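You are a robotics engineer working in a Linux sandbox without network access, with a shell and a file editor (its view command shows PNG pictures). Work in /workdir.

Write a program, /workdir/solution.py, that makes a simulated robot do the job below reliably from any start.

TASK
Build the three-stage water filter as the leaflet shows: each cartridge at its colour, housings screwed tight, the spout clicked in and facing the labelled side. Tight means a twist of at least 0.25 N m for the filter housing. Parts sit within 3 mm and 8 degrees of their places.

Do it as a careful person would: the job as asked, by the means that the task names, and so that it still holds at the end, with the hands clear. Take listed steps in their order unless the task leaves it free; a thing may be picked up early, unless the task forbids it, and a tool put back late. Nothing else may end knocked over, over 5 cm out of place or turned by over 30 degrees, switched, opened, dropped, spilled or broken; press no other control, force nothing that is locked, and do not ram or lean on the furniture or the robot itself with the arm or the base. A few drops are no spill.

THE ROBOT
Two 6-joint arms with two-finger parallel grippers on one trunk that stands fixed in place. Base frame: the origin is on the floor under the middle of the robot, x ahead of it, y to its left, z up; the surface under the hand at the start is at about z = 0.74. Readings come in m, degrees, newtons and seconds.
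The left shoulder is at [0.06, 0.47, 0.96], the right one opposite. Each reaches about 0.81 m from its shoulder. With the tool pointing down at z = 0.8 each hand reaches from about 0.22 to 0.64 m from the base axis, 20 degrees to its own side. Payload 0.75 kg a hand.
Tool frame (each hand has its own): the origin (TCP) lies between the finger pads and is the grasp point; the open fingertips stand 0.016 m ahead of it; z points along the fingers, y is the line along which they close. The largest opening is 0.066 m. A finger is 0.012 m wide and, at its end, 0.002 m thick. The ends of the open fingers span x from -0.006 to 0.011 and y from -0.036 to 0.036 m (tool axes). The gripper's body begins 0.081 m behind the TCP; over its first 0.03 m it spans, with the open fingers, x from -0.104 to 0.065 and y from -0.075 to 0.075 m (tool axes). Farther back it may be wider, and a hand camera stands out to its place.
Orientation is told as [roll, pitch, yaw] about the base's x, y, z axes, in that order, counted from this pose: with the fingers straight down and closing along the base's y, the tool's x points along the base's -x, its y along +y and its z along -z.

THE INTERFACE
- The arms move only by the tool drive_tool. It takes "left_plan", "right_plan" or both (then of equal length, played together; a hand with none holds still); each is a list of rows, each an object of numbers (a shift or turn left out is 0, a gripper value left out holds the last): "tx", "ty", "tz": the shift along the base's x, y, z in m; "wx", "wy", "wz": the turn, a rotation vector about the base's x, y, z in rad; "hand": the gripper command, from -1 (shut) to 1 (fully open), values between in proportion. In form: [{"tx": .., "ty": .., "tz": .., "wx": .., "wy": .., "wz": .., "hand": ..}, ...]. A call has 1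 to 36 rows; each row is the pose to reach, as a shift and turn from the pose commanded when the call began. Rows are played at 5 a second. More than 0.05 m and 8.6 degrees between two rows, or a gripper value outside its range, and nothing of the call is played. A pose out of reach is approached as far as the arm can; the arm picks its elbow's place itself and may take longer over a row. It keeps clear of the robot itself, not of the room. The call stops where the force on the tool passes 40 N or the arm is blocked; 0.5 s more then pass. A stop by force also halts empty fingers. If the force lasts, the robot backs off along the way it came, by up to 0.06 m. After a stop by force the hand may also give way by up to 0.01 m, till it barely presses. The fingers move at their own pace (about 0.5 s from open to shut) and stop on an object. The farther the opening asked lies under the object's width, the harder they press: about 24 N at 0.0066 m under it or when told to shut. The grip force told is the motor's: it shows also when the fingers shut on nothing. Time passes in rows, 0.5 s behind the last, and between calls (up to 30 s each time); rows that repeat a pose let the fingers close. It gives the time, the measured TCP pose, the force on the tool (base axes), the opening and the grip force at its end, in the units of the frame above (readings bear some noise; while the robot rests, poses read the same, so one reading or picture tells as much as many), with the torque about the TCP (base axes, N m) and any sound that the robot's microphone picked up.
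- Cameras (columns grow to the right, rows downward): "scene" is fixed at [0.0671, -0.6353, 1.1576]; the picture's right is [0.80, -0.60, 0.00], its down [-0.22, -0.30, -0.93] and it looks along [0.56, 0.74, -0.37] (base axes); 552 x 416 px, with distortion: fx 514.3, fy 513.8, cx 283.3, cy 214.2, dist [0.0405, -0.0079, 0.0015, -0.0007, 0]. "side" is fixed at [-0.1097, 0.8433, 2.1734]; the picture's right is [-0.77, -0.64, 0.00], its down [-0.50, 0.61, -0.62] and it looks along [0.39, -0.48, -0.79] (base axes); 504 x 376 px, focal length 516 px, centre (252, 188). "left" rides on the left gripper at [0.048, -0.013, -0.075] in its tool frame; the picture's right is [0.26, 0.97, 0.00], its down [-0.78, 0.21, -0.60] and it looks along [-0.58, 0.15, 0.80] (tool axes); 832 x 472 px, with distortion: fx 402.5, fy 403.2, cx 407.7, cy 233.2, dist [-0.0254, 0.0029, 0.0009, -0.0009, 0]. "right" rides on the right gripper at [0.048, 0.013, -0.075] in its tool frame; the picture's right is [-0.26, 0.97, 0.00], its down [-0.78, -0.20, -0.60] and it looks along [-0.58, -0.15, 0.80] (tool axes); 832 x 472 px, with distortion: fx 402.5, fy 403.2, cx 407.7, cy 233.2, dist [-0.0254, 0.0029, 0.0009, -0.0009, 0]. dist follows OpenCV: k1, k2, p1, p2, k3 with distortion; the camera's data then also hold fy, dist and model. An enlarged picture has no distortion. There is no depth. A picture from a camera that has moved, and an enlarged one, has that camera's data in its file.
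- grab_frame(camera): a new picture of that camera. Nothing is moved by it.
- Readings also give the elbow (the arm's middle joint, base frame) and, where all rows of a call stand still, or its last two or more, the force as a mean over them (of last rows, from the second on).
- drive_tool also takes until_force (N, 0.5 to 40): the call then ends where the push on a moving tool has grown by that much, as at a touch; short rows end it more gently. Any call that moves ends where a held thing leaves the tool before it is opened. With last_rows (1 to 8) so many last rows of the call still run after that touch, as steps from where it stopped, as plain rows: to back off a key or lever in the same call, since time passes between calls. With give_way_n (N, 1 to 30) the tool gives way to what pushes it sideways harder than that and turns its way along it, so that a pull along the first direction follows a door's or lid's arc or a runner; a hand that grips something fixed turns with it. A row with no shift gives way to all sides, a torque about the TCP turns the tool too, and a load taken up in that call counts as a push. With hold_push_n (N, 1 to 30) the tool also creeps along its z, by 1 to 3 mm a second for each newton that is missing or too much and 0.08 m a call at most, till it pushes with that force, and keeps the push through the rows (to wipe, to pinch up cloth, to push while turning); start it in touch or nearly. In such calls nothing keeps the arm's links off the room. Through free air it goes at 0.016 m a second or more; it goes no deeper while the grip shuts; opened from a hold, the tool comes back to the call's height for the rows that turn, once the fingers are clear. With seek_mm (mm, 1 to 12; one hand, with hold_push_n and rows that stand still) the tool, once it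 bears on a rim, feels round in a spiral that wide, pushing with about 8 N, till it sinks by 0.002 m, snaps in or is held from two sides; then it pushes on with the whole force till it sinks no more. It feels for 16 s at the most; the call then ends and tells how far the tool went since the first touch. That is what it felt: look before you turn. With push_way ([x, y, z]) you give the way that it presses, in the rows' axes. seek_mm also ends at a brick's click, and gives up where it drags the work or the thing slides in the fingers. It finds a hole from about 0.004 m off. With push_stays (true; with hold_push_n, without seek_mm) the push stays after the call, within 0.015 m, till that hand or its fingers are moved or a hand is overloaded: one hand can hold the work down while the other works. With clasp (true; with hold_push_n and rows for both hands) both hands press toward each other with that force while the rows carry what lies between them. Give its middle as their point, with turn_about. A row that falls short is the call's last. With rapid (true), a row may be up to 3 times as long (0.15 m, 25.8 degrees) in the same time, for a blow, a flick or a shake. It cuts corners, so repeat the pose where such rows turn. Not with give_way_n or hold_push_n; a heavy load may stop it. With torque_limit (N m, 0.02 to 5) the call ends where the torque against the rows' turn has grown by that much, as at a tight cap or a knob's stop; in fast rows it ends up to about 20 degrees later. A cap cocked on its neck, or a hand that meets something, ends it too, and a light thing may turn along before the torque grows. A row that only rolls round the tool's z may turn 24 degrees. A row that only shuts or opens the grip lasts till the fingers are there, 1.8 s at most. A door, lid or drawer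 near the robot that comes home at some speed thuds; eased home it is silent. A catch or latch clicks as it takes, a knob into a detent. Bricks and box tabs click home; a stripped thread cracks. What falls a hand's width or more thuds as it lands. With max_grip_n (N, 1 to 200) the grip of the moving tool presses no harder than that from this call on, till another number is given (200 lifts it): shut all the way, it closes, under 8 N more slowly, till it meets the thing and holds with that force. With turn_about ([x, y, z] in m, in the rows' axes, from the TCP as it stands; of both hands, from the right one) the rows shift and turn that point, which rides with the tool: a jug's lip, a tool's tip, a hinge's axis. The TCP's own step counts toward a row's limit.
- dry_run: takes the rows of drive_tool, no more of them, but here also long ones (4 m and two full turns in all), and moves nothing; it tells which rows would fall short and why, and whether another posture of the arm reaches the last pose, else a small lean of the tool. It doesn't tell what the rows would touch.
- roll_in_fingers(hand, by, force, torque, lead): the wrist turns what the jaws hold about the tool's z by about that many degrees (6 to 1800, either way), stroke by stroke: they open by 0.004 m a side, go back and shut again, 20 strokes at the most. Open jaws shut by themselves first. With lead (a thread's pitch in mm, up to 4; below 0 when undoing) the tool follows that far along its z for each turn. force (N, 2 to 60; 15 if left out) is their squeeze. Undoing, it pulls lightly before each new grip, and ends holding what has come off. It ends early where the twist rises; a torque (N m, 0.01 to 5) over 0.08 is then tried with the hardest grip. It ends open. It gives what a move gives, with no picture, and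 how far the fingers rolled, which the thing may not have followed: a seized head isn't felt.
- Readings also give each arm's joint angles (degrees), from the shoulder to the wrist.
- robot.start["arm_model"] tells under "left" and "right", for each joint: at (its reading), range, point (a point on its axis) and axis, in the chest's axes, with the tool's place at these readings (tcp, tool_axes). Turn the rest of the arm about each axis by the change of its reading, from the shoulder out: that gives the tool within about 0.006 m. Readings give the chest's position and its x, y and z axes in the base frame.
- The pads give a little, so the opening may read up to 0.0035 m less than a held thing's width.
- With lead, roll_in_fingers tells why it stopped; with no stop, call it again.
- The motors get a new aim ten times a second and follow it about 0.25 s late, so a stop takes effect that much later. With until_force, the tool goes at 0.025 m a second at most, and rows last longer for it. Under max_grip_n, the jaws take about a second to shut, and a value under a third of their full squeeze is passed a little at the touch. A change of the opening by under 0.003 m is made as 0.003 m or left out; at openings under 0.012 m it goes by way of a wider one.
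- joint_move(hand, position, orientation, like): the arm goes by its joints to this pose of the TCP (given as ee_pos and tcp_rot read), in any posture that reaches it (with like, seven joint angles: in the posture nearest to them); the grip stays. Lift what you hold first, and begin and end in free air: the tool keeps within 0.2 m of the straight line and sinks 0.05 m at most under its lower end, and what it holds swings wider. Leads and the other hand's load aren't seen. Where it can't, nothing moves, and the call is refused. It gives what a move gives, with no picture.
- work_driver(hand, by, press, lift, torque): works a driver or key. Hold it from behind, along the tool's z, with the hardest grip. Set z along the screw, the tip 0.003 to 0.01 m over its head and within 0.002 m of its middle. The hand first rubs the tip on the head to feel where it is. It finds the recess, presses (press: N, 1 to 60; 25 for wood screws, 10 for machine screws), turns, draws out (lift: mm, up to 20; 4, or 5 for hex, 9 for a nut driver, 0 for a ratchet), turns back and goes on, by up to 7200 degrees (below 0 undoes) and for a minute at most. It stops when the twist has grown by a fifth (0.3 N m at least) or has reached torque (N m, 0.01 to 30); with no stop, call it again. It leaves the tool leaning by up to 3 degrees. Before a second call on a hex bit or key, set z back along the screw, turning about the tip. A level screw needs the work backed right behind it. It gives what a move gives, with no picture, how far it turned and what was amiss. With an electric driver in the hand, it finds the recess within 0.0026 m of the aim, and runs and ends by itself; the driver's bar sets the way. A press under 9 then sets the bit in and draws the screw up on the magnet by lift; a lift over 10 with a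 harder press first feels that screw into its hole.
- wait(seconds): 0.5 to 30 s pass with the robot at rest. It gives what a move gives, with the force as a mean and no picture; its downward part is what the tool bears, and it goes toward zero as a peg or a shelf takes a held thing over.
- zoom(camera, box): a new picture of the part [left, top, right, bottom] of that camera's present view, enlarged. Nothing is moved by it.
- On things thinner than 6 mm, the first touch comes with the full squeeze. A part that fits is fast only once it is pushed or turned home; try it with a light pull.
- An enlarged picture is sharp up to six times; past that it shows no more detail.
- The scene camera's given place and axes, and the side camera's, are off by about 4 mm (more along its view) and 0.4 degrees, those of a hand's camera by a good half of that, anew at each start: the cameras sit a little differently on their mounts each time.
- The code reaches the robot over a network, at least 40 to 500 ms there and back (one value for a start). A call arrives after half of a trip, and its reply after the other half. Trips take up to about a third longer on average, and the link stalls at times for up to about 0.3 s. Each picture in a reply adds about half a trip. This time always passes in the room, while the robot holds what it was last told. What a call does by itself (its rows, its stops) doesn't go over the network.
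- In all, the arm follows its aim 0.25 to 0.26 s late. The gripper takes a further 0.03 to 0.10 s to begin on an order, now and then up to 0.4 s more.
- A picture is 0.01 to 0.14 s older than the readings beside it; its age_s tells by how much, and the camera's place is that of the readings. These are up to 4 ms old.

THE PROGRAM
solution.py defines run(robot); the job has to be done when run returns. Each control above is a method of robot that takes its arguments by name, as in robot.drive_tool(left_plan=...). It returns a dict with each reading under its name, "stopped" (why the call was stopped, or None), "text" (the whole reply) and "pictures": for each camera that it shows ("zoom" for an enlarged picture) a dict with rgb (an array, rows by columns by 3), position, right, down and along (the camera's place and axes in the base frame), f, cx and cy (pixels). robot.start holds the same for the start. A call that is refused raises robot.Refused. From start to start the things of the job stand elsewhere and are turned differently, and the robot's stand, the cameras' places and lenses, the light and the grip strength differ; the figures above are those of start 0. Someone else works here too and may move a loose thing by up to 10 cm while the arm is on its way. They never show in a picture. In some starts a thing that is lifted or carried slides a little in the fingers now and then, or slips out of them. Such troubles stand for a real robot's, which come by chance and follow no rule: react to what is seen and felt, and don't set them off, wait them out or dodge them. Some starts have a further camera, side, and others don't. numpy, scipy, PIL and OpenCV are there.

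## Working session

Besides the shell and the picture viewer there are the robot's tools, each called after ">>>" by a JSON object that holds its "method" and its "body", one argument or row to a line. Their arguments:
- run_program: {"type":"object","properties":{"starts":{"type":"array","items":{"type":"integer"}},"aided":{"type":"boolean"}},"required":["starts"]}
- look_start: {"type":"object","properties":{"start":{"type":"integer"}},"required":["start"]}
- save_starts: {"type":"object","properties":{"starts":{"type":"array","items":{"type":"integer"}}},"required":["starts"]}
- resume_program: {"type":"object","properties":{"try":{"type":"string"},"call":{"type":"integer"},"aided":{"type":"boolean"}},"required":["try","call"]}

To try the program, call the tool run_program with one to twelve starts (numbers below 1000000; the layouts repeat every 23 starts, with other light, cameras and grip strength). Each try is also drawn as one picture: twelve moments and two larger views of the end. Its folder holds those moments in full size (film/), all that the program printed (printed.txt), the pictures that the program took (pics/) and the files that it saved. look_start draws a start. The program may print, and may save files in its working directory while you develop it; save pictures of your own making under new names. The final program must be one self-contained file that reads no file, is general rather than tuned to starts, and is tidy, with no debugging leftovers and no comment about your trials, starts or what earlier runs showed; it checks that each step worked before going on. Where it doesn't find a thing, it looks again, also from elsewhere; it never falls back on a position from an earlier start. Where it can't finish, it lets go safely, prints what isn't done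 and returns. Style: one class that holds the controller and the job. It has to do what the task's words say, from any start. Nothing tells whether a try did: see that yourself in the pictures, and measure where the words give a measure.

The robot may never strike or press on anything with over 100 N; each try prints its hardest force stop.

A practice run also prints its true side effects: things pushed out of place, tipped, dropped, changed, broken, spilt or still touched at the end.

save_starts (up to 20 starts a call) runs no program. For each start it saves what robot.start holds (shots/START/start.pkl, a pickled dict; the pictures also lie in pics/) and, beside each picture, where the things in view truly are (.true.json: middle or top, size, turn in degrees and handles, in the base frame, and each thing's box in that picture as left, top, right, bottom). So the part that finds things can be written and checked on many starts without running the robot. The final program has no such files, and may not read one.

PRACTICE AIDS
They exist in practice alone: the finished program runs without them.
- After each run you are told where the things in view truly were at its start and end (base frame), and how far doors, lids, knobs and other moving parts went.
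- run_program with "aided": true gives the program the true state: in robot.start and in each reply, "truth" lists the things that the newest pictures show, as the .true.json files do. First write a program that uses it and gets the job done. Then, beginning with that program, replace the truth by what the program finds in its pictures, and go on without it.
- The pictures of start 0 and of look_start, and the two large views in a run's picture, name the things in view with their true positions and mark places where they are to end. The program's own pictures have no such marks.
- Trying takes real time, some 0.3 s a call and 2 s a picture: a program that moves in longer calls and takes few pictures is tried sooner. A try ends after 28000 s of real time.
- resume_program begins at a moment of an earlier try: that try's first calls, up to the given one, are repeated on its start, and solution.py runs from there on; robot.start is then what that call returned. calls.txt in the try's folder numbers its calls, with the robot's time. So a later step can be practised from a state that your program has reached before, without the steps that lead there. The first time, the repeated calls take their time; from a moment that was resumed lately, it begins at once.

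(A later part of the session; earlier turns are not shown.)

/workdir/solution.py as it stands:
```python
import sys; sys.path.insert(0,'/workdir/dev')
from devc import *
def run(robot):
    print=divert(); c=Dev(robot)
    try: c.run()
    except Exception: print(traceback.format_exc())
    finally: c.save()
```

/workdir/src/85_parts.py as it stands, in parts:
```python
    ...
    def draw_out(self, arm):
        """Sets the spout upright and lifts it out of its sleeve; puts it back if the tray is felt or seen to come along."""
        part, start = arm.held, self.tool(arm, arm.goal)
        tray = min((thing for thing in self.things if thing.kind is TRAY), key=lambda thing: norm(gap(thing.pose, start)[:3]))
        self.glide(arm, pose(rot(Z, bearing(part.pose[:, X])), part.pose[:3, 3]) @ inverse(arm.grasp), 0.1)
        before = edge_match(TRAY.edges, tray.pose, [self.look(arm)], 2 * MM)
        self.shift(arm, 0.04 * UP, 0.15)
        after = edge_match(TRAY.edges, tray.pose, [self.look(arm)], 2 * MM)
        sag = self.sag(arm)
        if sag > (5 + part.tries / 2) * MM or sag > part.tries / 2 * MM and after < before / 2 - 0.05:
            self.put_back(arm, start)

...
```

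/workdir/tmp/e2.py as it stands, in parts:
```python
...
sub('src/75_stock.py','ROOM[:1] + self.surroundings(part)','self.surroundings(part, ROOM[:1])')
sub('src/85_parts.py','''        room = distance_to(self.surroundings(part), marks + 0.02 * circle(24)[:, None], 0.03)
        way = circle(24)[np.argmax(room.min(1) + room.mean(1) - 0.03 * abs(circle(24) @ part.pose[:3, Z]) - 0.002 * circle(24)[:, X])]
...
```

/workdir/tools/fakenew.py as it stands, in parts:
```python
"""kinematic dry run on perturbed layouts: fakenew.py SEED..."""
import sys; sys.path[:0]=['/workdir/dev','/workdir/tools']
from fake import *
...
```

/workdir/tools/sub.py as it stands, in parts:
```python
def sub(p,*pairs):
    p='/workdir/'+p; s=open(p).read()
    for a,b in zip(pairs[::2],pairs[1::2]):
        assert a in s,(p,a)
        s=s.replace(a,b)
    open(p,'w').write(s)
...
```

```bash
cd /workdir; python3 - <<'E'
import sys; sys.path.insert(0,'/workdir/tools')
from sub import *
sub('src/85_parts.py','and after < before / 2 - 0.05','and max(after, 0) < before / 2 - 0.06')
E
tools/build.sh final; python3 tools/lint.py | grep -v "undefined top"; export OMP_NUM_THREADS=1; (python3 tools/fakenew.py $(seq 200 209) | cut -c1-60 > tmp/f1.txt &  python3 tools/fakenew.py $(seq 210 219) | cut -c1-60 > tmp/f2.txt; wait); cat tmp/f1.txt tmp/f2.txt | awk '{print $2}' | sort | uniq -c
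```

```text
lines 1686 longest 131
     20 OK
```

>>> {"method": "run_program", "body": {
  "starts": [20,21,22,92,93,95,98,101,102,106,108,110],
  "aided": false
}}

```text
start 20: the program ran to its end; ended at 1576 s after 647 calls; force stops 0; side effects: none; picture: runs/040_start20/film.png
truly, at the start (base frame, m): filter base middle [0.553, 0.007, 0.77], turned -26.0 degrees; sealing ring middle [0.479, 0.302, 0.753], turned -95.0 degrees; white filter cartridge middle [0.664, 0.38, 0.79], turned -95.0 degrees; sealing ring middle [0.567, 0.294, 0.753], turned -95.0 degrees; black filter cartridge middle [0.488, 0.397, 0.79], turned -95.0 degrees; sealing ring middle [0.655, 0.286, 0.753], turned -95.0 degrees; orange filter cartridge middle [0.576, 0.389, 0.79], turned -95.0 degrees; filter housing middle [0.333, -0.211, 0.768], turned -131.0 degrees; filter housing middle [0.584, -0.24, 0.801], turned -90.0 degrees; filter housing middle [0.672, -0.24, 0.801], turned -90.0 degrees; filter spout middle [0.583, -0.34, 0.818], turned -90.0 degrees; cartridge tray middle [0.571, 0.339, 0.747], turned -95.0 degrees
truly, at the end (base frame, m): filter base middle [0.305, 0.043, 0.77], turned -67.0 degrees; sealing ring middle [0.329, -0.012, 0.771], turned -123.0 degrees; white filter cartridge middle [0.264, 0.142, 0.831], turned 152.0 degrees; sealing ring middle [0.295, 0.065, 0.771], turned -139.0 degrees; black filter cartridge middle [0.296, 0.065, 0.831], turned -108.0 degrees; sealing ring middle [0.262, 0.142, 0.771], turned -138.0 degrees; orange filter cartridge middle [0.329, -0.013, 0.831], turned -150.0 degrees; filter housing middle [0.329, -0.013, 0.831], turned -76.0 degrees; filter housing middle [0.263, 0.142, 0.831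], turned 4.0 degrees; filter housing middle [0.296, 0.065, 0.831], turned -25.0 degrees; filter spout middle [0.328, -0.084, 0.846], turned -66.0 degrees; cartridge tray middle [0.571, 0.339, 0.747], turned -95.0 degrees; housing tray middle [0.584, -0.285, 0.751], turned -90.0 degrees
The filter is built.

start 21: the program ran to its end; ended at 1865 s after 736 calls; force stops 1, the hardest at 40 N; side effects: none; picture: runs/040_start21/film.png
truly, at the start (base frame, m): filter base middle [0.481, -0.061, 0.77], turned 107.0 degrees; sealing ring middle [0.456, 0.202, 0.753], turned -88.0 degrees; white filter cartridge middle [0.629, 0.303, 0.79], turned -88.0 degrees; sealing ring middle [0.544, 0.205, 0.753], turned -88.0 degrees; black filter cartridge middle [0.453, 0.297, 0.79], turned -88.0 degrees; sealing ring middle [0.632, 0.208, 0.753], turned -88.0 degrees; orange filter cartridge middle [0.541, 0.3, 0.79], turned -88.0 degrees; filter housing middle [0.484, -0.317, 0.801], turned -92.0 degrees; filter housing middle [0.572, -0.319, 0.801], turned -92.0 degrees; filter housing middle [0.66, -0.322, 0.801], turned -92.0 degrees; filter spout middle [0.568, -0.419, 0.818], turned -92.0 degrees
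truly, at the end (base frame, m): filter base middle [0.296, -0.009, 0.77], turned -105.0 degrees; sealing ring middle [0.28, -0.067, 0.771], turned 95.0 degrees; white filter cartridge middle [0.324, 0.094, 0.831], turned -159.0 degrees; sealing ring middle [0.303, 0.015, 0.771], turned -119.0 degrees; black filter cartridge middle [0.303, 0.014, 0.831], turned -166.0 degrees; sealing ring middle [0.324, 0.096, 0.771], turned -109.0 degrees; orange filter cartridge middle [0.28, -0.066, 0.831], turned 164.0 degrees; filter housing middle [0.324, 0.095, 0.831], turned 4.0 degrees; filter housing middle [0.302, 0.014, 0.831], turned -21.0 degrees; filter housing middle [0.28, -0.067, 0.831], turned -43.0 degrees; filter spout middle [0.235, -0.122, 0.846], turned -105.0 degrees; housing tray middle [0.571, -0.364, 0.751], turned -92.0 degrees; cartridge tray middle [0.543, 0.256, 0.747], turned -89.0 degrees
The filter is built.

start 22: the program ran to its end; ended at 1751 s after 617 calls; force stops 0; side effects: none; picture: runs/040_start22/film.png
truly, at the start (base frame, m): filter base middle [0.493, 0.104, 0.77], turned -72.0 degrees; sealing ring middle [0.419, 0.373, 0.753], turned -87.0 degrees; white filter cartridge middle [0.589, 0.477, 0.79], turned -87.0 degrees; sealing ring middle [0.507, 0.378, 0.753], turned -87.0 degrees; black filter cartridge middle [0.414, 0.467, 0.79], turned -87.0 degrees; sealing ring middle [0.595, 0.382, 0.753], turned -87.0 degrees; orange filter cartridge middle [0.502, 0.472, 0.79], turned -87.0 degrees; filter housing middle [0.403, -0.152, 0.801], turned -86.0 degrees; filter housing middle [0.49, -0.146, 0.801], turned -86.0 degrees; filter housing middle [0.578, -0.139, 0.801], turned -86.0 degrees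; filter spout middle [0.496, -0.245, 0.818], turned -86.0 degrees; cartridge tray middle [0.504, 0.422, 0.747], turned -87.0 degrees; housing tray middle [0.494, -0.19, 0.751], turned -86.0 degrees
truly, at the end (base frame, m): filter base middle [0.26, 0.042, 0.77], turned -96.0 degrees; sealing ring middle [0.254, -0.017, 0.771], turned -131.0 degrees; white filter cartridge middle [0.271, 0.15, 0.831], turned -121.0 degrees; sealing ring middle [0.263, 0.066, 0.771], turned -140.0 degrees; black filter cartridge middle [0.263, 0.066, 0.831], turned -154.0 degrees; sealing ring middle [0.272, 0.15, 0.771], turned -123.0 degrees; orange filter cartridge middle [0.254, -0.018, 0.831], turned -152.0 degrees; filter housing middle [0.271, 0.15, 0.831], turned -36.0 degrees; filter housing middle [0.263, 0.066, 0.831], turned -54.0 degrees; filter housing middle [0.254, -0.017, 0.831], turned -46.0 degrees; filter spout middle [0.219, -0.08, 0.846], turned -94.0 degrees; cartridge tray middle [0.504, 0.422, 0.747], turned -87.0 degrees; housing tray middle [0.494, -0.19, 0.751], turned -86.0 degrees
Trying again, since the base isn't where it was.
The filter is built.

start 92: the program ran to its end; ended at 1904 s after 671 calls; force stops 2, the hardest at 40 N; side effects: none; picture: runs/040_start92/film.png
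truly, at the start (base frame, m): filter base middle [0.503, 0.04, 0.77], turned 151.0 degrees; sealing ring middle [0.477, 0.268, 0.753], turned -80.0 degrees; white filter cartridge middle [0.634, 0.392, 0.79], turned -80.0 degrees; sealing ring middle [0.564, 0.283, 0.753], turned -80.0 degrees; black filter cartridge middle [0.461, 0.361, 0.79], turned -80.0 degrees; sealing ring middle [0.651, 0.298, 0.753], turned -80.0 degrees; orange filter cartridge middle [0.548, 0.377, 0.79], turned -80.0 degrees; filter housing middle [0.346, -0.211, 0.768], turned -125.0 degrees; filter housing middle [0.575, -0.196, 0.801], turned -87.0 degrees; filter housing middle [0.663, -0.192, 0.801], turned -87.0 degrees; filter spout middle [0.579, -0.296, 0.818], turned -87.0 degrees; cartridge tray middle [0.556, 0.327, 0.747], turned -80.0 degrees
truly, at the end (base frame, m): filter base middle [0.33, 0.013, 0.77], turned -133.0 degrees; sealing ring middle [0.29, -0.031, 0.771], turned -102.0 degrees; white filter cartridge middle [0.402, 0.093, 0.831], turned -157.0 degrees; sealing ring middle [0.347, 0.031, 0.771], turned -118.0 degrees; black filter cartridge middle [0.346, 0.031, 0.831], turned -120.0 degrees; sealing ring middle [0.403, 0.092, 0.771], turned -104.0 degrees; orange filter cartridge middle [0.289, -0.031, 0.831], turned -129.0 degrees; filter housing middle [0.289, -0.031, 0.831], turned -68.0 degrees; filter housing middle [0.403, 0.093, 0.831], turned -32.0 degrees; filter housing middle [0.346, 0.031, 0.831], turned -98.0 degrees; filter spout middle [0.223, -0.059, 0.846], turned -132.0 degrees; cartridge tray middle [0.556, 0.327, 0.747], turned -80.0 degrees
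The filter is built.

start 93: the program ran to its end; ended at 1564 s after 620 calls; force stops 0; side effects: none; picture: runs/040_start93/film.png
truly, at the start (base frame, m): filter base middle [0.523, 0.011, 0.77], turned -13.0 degrees; sealing ring middle [0.476, 0.309, 0.753], turned -81.0 degrees; white filter cartridge middle [0.634, 0.431, 0.79], turned -81.0 degrees; sealing ring middle [0.563, 0.323, 0.753], turned -81.0 degrees; black filter cartridge middle [0.461, 0.403, 0.79], turned -81.0 degrees; sealing ring middle [0.65, 0.338, 0.753], turned -81.0 degrees; orange filter cartridge middle [0.548, 0.417, 0.79], turned -81.0 degrees; filter housing middle [0.465, -0.304, 0.772], turned 87.0 degrees; filter housing middle [0.566, -0.239, 0.801], turned -87.0 degrees; filter housing middle [0.654, -0.235, 0.801], turned -87.0 degrees; filter spout middle [0.569, -0.339, 0.818], turned -87.0 degrees; cartridge tray middle [0.556, 0.368, 0.747], turned -81.0 degrees
truly, at the end (base frame, m): filter base middle [0.334, -0.002, 0.77], turned -56.0 degrees; sealing ring middle [0.367, -0.051, 0.771], turned 27.0 degrees; white filter cartridge middle [0.274, 0.088, 0.831], turned -142.0 degrees; sealing ring middle [0.32, 0.018, 0.771], turned -125.0 degrees; black filter cartridge middle [0.321, 0.018, 0.831], turned -135.0 degrees; sealing ring middle [0.275, 0.088, 0.771], turned -118.0 degrees; orange filter cartridge middle [0.367, -0.052, 0.831], turned -161.0 degrees; filter housing middle [0.367, -0.052, 0.831], turned -41.0 degrees; filter housing middle [0.274, 0.088, 0.831], turned -2.0 degrees; filter housing middle [0.321, 0.018, 0.831], turned -22.0 degrees; filter spout middle [0.379, -0.121, 0.846], turned -58.0 degrees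; cartridge tray middle [0.556, 0.368, 0.747], turned -81.0 degrees; housing tray middle [0.568, -0.284, 0.751], turned -87.0 degrees
The filter is built.

start 95: the program ran to its end; ended at 1593 s after 605 calls; force stops 0; side effects: none; picture: runs/040_start95/film.png
truly, at the start (base frame, m): filter base middle [0.52, -0.016, 0.77], turned 179.0 degrees; sealing ring middle [0.458, 0.225, 0.753], turned -98.0 degrees; white filter cartridge middle [0.646, 0.293, 0.79], turned -98.0 degrees; sealing ring middle [0.545, 0.212, 0.753], turned -98.0 degrees; black filter cartridge middle [0.472, 0.319, 0.79], turned -98.0 degrees; sealing ring middle [0.632, 0.199, 0.753], turned -98.0 degrees; orange filter cartridge middle [0.559, 0.306, 0.79], turned -98.0 degrees; filter housing middle [0.402, -0.327, 0.768], turned 83.0 degrees; filter housing middle [0.582, -0.312, 0.801], turned -94.0 degrees; filter housing middle [0.67, -0.319, 0.801], turned -94.0 degrees; filter spout middle [0.574, -0.412, 0.818], turned -94.0 degrees; housing tray middle [0.579, -0.357, 0.751], turned -94.0 degrees
truly, at the end (base frame, m): filter base middle [0.323, -0.008, 0.77], turned -119.0 degrees; sealing ring middle [0.293, -0.059, 0.771], turned 115.0 degrees; white filter cartridge middle [0.377, 0.086, 0.831], turned -164.0 degrees; sealing ring middle [0.336, 0.013, 0.771], turned -132.0 degrees; black filter cartridge middle [0.335, 0.014, 0.831], turned -135.0 degrees; sealing ring middle [0.377, 0.086, 0.771], turned -118.0 degrees; orange filter cartridge middle [0.293, -0.059, 0.831], turned -132.0 degrees; filter housing middle [0.294, -0.06, 0.831], turned -64.0 degrees; filter housing middle [0.376, 0.087, 0.831], turned -17.0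 degrees; filter housing middle [0.335, 0.013, 0.831], turned -45.0 degrees; filter spout middle [0.237, -0.103, 0.846], turned -118.0 degrees; housing tray middle [0.579, -0.357, 0.751], turned -94.0 degrees; cartridge tray middle [0.551, 0.257, 0.747], turned -98.0 degrees
The filter is built.

start 98: the program ran to its end; ended at 1579 s after 614 calls; force stops 1, the hardest at 40 N; side effects: none; picture: runs/040_start98/film.png
truly, at the start (base frame, m): filter base middle [0.522, 0.082, 0.77], turned -9.0 degrees; sealing ring middle [0.467, 0.291, 0.753], turned -94.0 degrees; white filter cartridge middle [0.65, 0.373, 0.79], turned -94.0 degrees; sealing ring middle [0.555, 0.285, 0.753], turned -94.0 degrees; black filter cartridge middle [0.474, 0.386, 0.79], turned -94.0 degrees; sealing ring middle [0.643, 0.278, 0.753], turned -94.0 degrees; orange filter cartridge middle [0.562, 0.379, 0.79], turned -94.0 degrees; filter housing middle [0.471, -0.286, 0.772], turned 84.0 degrees; filter housing middle [0.573, -0.222, 0.801], turned -96.0 degrees; filter housing middle [0.661, -0.232, 0.801], turned -96.0 degrees; filter spout middle [0.561, -0.321, 0.818], turned -96.0 degrees; cartridge tray middle [0.558, 0.329, 0.747], turned -94.0 degrees; housing tray middle [0.568, -0.267, 0.751], turned -96.0 degrees
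truly, at the end (base frame, m): filter base middle [0.338, -0.004, 0.77], turned -53.0 degrees; sealing ring middle [0.374, -0.05, 0.771], turned 138.0 degrees; white filter cartridge middle [0.272, 0.082, 0.831], turned -174.0 degrees; sealing ring middle [0.323, 0.016, 0.771], turned -131.0 degrees; black filter cartridge middle [0.323, 0.016, 0.831], turned -170.0 degrees; sealing ring middle [0.272, 0.082, 0.771], turned -130.0 degrees; orange filter cartridge middle [0.375, -0.052, 0.831], turned -169.0 degrees; filter housing middle [0.374, -0.051, 0.831], turned -59.0 degrees; filter housing middle [0.272, 0.082, 0.831], turned -4.0 degrees; filter housing middle [0.323, 0.016, 0.831], turned -20.0 degrees; filter spout middle [0.391, -0.12, 0.846], turned -53.0 degrees; cartridge tray middle [0.558, 0.329, 0.747], turned -94.0 degrees; housing tray middle [0.568, -0.267, 0.751], turned -96.0 degrees
The filter is built.

start 101: the program ran to its end; ended at 1898 s after 754 calls; force stops 0; side effects: none; picture: runs/040_start101/film.png
truly, at the start (base frame, m): filter base middle [0.53, -0.05, 0.77], turned 63.0 degrees; sealing ring middle [0.464, 0.248, 0.753], turned -96.0 degrees; white filter cartridge middle [0.649, 0.322, 0.79], turned -96.0 degrees; sealing ring middle [0.551, 0.238, 0.753], turned -96.0 degrees; black filter cartridge middle [0.474, 0.342, 0.79], turned -96.0 degrees; sealing ring middle [0.639, 0.228, 0.753], turned -96.0 degrees; orange filter cartridge middle [0.562, 0.332, 0.79], turned -96.0 degrees; filter housing middle [0.451, -0.342, 0.772], turned 90.0 degrees; filter housing middle [0.553, -0.296, 0.801], turned -95.0 degrees; filter housing middle [0.641, -0.303, 0.801], turned -95.0 degrees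; filter spout middle [0.543, -0.395, 0.818], turned -95.0 degrees; cartridge tray middle [0.556, 0.283, 0.747], turned -96.0 degrees
truly, at the end (base frame, m): filter base middle [0.372, -0.001, 0.77], turned -55.0 degrees; sealing ring middle [0.406, -0.05, 0.771], turned -172.0 degrees; white filter cartridge middle [0.309, 0.089, 0.831], turned 175.0 degrees; sealing ring middle [0.358, 0.02, 0.771], turned -143.0 degrees; black filter cartridge middle [0.358, 0.019, 0.831], turned -126.0 degrees; sealing ring middle [0.311, 0.088, 0.771], turned -125.0 degrees; orange filter cartridge middle [0.405, -0.05, 0.831], turned -177.0 degrees; filter housing middle [0.406, -0.05, 0.831], turned -72.0 degrees; filter housing middle [0.31, 0.088, 0.831], turned -46.0 degrees; filter housing middle [0.358, 0.019, 0.831], turned -5.0 degrees; filter spout middle [0.419, -0.121, 0.846], turned -54.0 degrees; housing tray middle [0.549, -0.34, 0.751], turned -95.0 degrees; cartridge tray middle [0.556, 0.283, 0.747], turned -96.0 degrees
Trying again, since the sealing ring doesn't sit right.
Trying again, since the sealing ring isn't in the fingers.
The filter is built.

start 102: the program ran to its end; ended at 1591 s after 658 calls; force stops 0; side effects: none; picture: runs/040_start102/film.png
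truly, at the start (base frame, m): filter base middle [0.522, -0.043, 0.77], turned -112.0 degrees; sealing ring middle [0.465, 0.222, 0.753], turned -87.0 degrees; white filter cartridge middle [0.635, 0.327, 0.79], turned -87.0 degrees; sealing ring middle [0.553, 0.227, 0.753], turned -87.0 degrees; black filter cartridge middle [0.46, 0.317, 0.79], turned -87.0 degrees; sealing ring middle [0.641, 0.232, 0.753], turned -87.0 degrees; orange filter cartridge middle [0.547, 0.322, 0.79], turned -87.0 degrees; filter housing middle [0.397, -0.309, 0.768], turned -101.0 degrees; filter housing middle [0.577, -0.292, 0.801], turned -88.0 degrees; filter housing middle [0.665, -0.289, 0.801], turned -88.0 degrees; filter spout middle [0.579, -0.392, 0.818], turned -88.0 degrees; cartridge tray middle [0.55, 0.272, 0.747], turned -87.0 degrees
truly, at the end (base frame, m): filter base middle [0.358, -0.053, 0.77], turned -97.0 degrees; sealing ring middle [0.351, -0.113, 0.771], turned 161.0 degrees; white filter cartridge middle [0.37, 0.055, 0.831], turned -131.0 degrees; sealing ring middle [0.36, -0.03, 0.771], turned -121.0 degrees; black filter cartridge middle [0.361, -0.029, 0.831], turned 180.0 degrees; sealing ring middle [0.371, 0.054, 0.771], turned -117.0 degrees; orange filter cartridge middle [0.351, -0.112, 0.831], turned -66.0 degrees; filter housing middle [0.351, -0.113, 0.831], turned -63.0 degrees; filter housing middle [0.371, 0.054, 0.831], turned -3.0 degrees; filter housing middle [0.361, -0.029, 0.831], turned -34.0 degrees; filter spout middle [0.314, -0.175, 0.846], turned -95.0 degrees; housing tray middle [0.578, -0.337, 0.751], turned -88.0 degrees; cartridge tray middle [0.55, 0.272, 0.747], turned -87.0 degrees
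The filter is built.

start 106: the program ran to its end; ended at 1710 s after 630 calls; force stops 0; side effects: none; picture: runs/040_start106/film.png
truly, at the start (base frame, m): filter base middle [0.475, 0.031, 0.77], turned -166.0 degrees; sealing ring middle [0.47, 0.277, 0.753], turned -86.0 degrees; white filter cartridge middle [0.639, 0.385, 0.79], turned -86.0 degrees; sealing ring middle [0.558, 0.284, 0.753], turned -86.0 degrees; black filter cartridge middle [0.463, 0.372, 0.79], turned -86.0 degrees; sealing ring middle [0.646, 0.29, 0.753], turned -86.0 degrees; orange filter cartridge middle [0.551, 0.378, 0.79], turned -86.0 degrees; filter housing middle [0.395, -0.257, 0.768], turned -97.0 degrees; filter housing middle [0.583, -0.226, 0.801], turned -90.0 degrees; filter housing middle [0.671, -0.225, 0.801], turned -90.0 degrees; filter spout middle [0.583, -0.326, 0.818], turned -90.0 degrees; cartridge tray middle [0.555, 0.329, 0.747], turned -86.0 degrees
truly, at the end (base frame, m): filter base middle [0.34, 0.009, 0.77], turned -126.0 degrees; sealing ring middle [0.305, -0.04, 0.771], turned -90.0 degrees; white filter cartridge middle [0.402, 0.097, 0.831], turned -151.0 degrees; sealing ring middle [0.354, 0.028, 0.771], turned -130.0 degrees; black filter cartridge middle [0.353, 0.029, 0.831], turned -148.0 degrees; sealing ring middle [0.403, 0.096, 0.771], turned -109.0 degrees; orange filter cartridge middle [0.304, -0.04, 0.831], turned -133.0 degrees; filter housing middle [0.305, -0.04, 0.831], turned -60.0 degrees; filter housing middle [0.402, 0.097, 0.831], turned -35.0 degrees; filter housing middle [0.354, 0.029, 0.831], turned -68.0 degrees; filter spout middle [0.243, -0.076, 0.846], turned -125.0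 degrees; cartridge tray middle [0.554, 0.329, 0.747], turned -85.0 degrees; housing tray middle [0.584, -0.271, 0.751], turned -90.0 degrees
The filter is built.

start 108: the program ran to its end; ended at 1681 s after 631 calls; force stops 0; side effects: none; picture: runs/040_start108/film.png
truly, at the start (base frame, m): filter base middle [0.534, 0.096, 0.77], turned 28.0 degrees; sealing ring middle [0.469, 0.344, 0.753], turned -98.0 degrees; white filter cartridge middle [0.657, 0.412, 0.79], turned -98.0 degrees; sealing ring middle [0.556, 0.331, 0.753], turned -98.0 degrees; black filter cartridge middle [0.483, 0.438, 0.79], turned -98.0 degrees; sealing ring middle [0.643, 0.318, 0.753], turned -98.0 degrees; orange filter cartridge middle [0.57, 0.425, 0.79], turned -98.0 degrees; filter housing middle [0.394, -0.198, 0.768], turned -105.0 degrees; filter housing middle [0.578, -0.219, 0.801], turned -87.0 degrees; filter housing middle [0.666, -0.214, 0.801], turned -87.0 degrees; filter spout middle [0.582, -0.318, 0.818], turned -87.0 degrees; cartridge tray middle [0.563, 0.375, 0.747], turned -98.0 degrees
truly, at the end (base frame, m): filter base middle [0.322, 0.034, 0.77], turned -66.0 degrees; sealing ring middle [0.346, -0.021, 0.771], turned -86.0 degrees; white filter cartridge middle [0.278, 0.132, 0.831], turned 153.0 degrees; sealing ring middle [0.313, 0.057, 0.771], turned -144.0 degrees; black filter cartridge middle [0.313, 0.056, 0.831], turned -118.0 degrees; sealing ring middle [0.279, 0.132, 0.771], turned -142.0 degrees; orange filter cartridge middle [0.346, -0.021, 0.831], turned -155.0 degrees; filter housing middle [0.346, -0.021, 0.831], turned -70.0 degrees; filter housing middle [0.279, 0.133, 0.831], turned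 -7.0 degrees; filter housing middle [0.313, 0.056, 0.831], turned -37.0 degrees; filter spout middle [0.346, -0.092, 0.846], turned -67.0 degrees; cartridge tray middle [0.562, 0.375, 0.747], turned -98.0 degrees
The filter is built.

start 110: the program ran to its end; ended at 1558 s after 585 calls; force stops 0; side effects: none; picture: runs/040_start110/film.png
truly, at the start (base frame, m): filter base middle [0.492, 0.018, 0.77], turned -116.0 degrees; sealing ring middle [0.479, 0.279, 0.753], turned -95.0 degrees; white filter cartridge middle [0.663, 0.359, 0.79], turned -95.0 degrees; sealing ring middle [0.567, 0.272, 0.753], turned -95.0 degrees; black filter cartridge middle [0.488, 0.374, 0.79], turned -95.0 degrees; sealing ring middle [0.655, 0.264, 0.753], turned -95.0 degrees; orange filter cartridge middle [0.575, 0.366, 0.79], turned -95.0 degrees; filter housing middle [0.469, -0.346, 0.772], turned -72.0 degrees; filter housing middle [0.564, -0.281, 0.801], turned -91.0 degrees; filter housing middle [0.652, -0.282, 0.801], turned -91.0 degrees; filter spout middle [0.562, -0.381, 0.818], turned -91.0 degrees; cartridge tray middle [0.571, 0.316, 0.747], turned -95.0 degrees
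truly, at the end (base frame, m): filter base middle [0.321, 0.001, 0.77], turned -106.0 degrees; sealing ring middle [0.303, -0.057, 0.771], turned 107.0 degrees; white filter cartridge middle [0.352, 0.105, 0.831], turned -180.0 degrees; sealing ring middle [0.328, 0.025, 0.771], turned -136.0 degrees; black filter cartridge middle [0.328, 0.025, 0.831], turned -105.0 degrees; sealing ring middle [0.352, 0.104, 0.771], turned -130.0 degrees; orange filter cartridge middle [0.304, -0.057, 0.831], turned -130.0 degrees; filter housing middle [0.304, -0.056, 0.831], turned -42.0 degrees; filter housing middle [0.352, 0.105, 0.831], turned -32.0 degrees; filter housing middle [0.328, 0.024, 0.831], turned -53.0 degrees; filter spout middle [0.258, -0.11, 0.846], turned -108.0 degrees; housing tray middle [0.563, -0.326, 0.751], turned -91.0 degrees; cartridge tray middle [0.571, 0.316, 0.747], turned -95.0 degrees
The filter is built.
```

View /workdir/runs/040_start22/film.png

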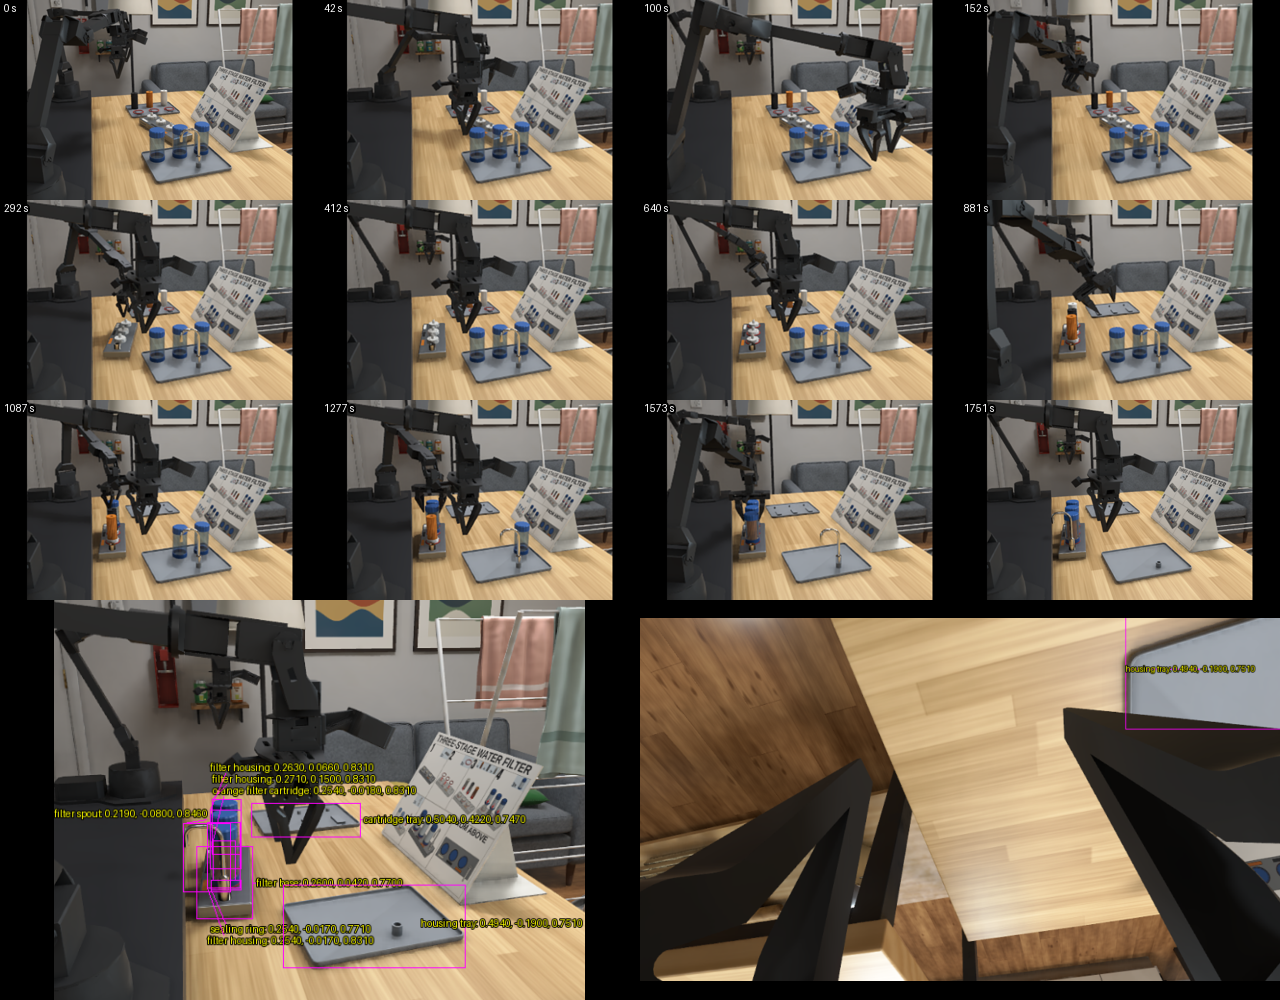

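```bash
cd /workdir; cp solution.py tmp/solution_040.py; cp -r src tmp/src_040; ls runs/040_start22 runs/040_start22/film; head -5 runs/040_start101/calls.txt | cut -c1-250; grep -il "stop" runs/040_*/calls.txt; grep -i "stop" runs/040_start92/calls.txt | cut -c1-220 | head
```

```text
runs/040_start22:
calls.txt
film
film.png
pics
printed.txt
solution.py

runs/040_start22/film:
00_0s.png
01_42s.png
02_100s.png
03_152s.png
04_292s.png
05_412s.png
06_640s.png
07_881s.png
08_1087s.png
09_1277s.png
10_1573s.png
11_1751s.png
1 0.9 s joint_move
2 3.9 s drive_tool
3 4.8 s joint_move
4 7.7 s drive_tool
5 13.8 s drive_tool
```

```bash
cd /workdir; ls runs/040_start101/pics/*.png | wc -l; cat > tmp/cs.py <<'E'
import sys,glob,cv2,numpy as np
run,a,b,w=sys.argv[1],int(sys.argv[2]),int(sys.argv[3]),int(sys.argv[4]); step=int(sys.argv[5]) if len(sys.argv)>5 else 1
F=sorted(glob.glob(f'/workdir/runs/{run}/pics/*.png')); ims=[]
for f in [f for f in F if a<=int(f.split('/')[-1].split('_')[0])<=b][::step]:
    im=cv2.resize(cv2.imread(f),(w,w*9//16),interpolation=cv2.INTER_AREA); t=f.split('/')[-1][:-4]; cv2.putText(im,t,(2,12),0,.4,(0,0,0),3); cv2.putText(im,t,(2,12),0,.4,(0,255,255),1); ims.append(im)
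c=1500//w; ims+=[ims[0]*0]*(-len(ims)%c); cv2.imwrite('/workdir/tmp/a.png',np.vstack([np.hstack(ims[i:i+c]) for i in range(0,len(ims),c)]))
E
python3 tmp/cs.py 040_start101 38 93 187
```

```text
175
```

View /workdir/tmp/a.png

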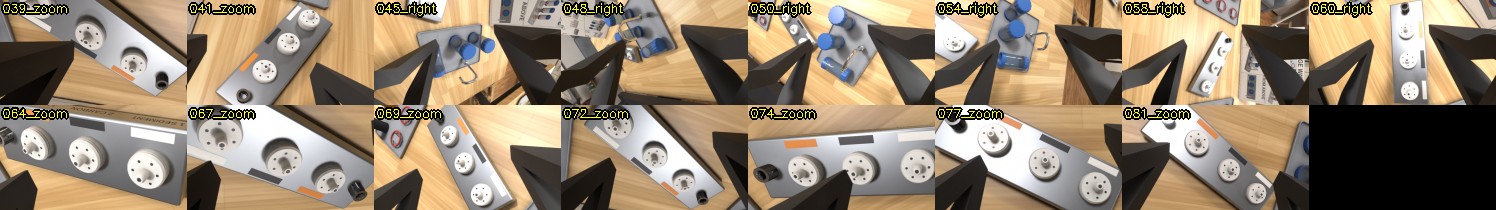

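```bash
cd /workdir; python3 tmp/cs.py 040_start101 125 345 187
```

```text
(no output)
```

View /workdir/tmp/a.png

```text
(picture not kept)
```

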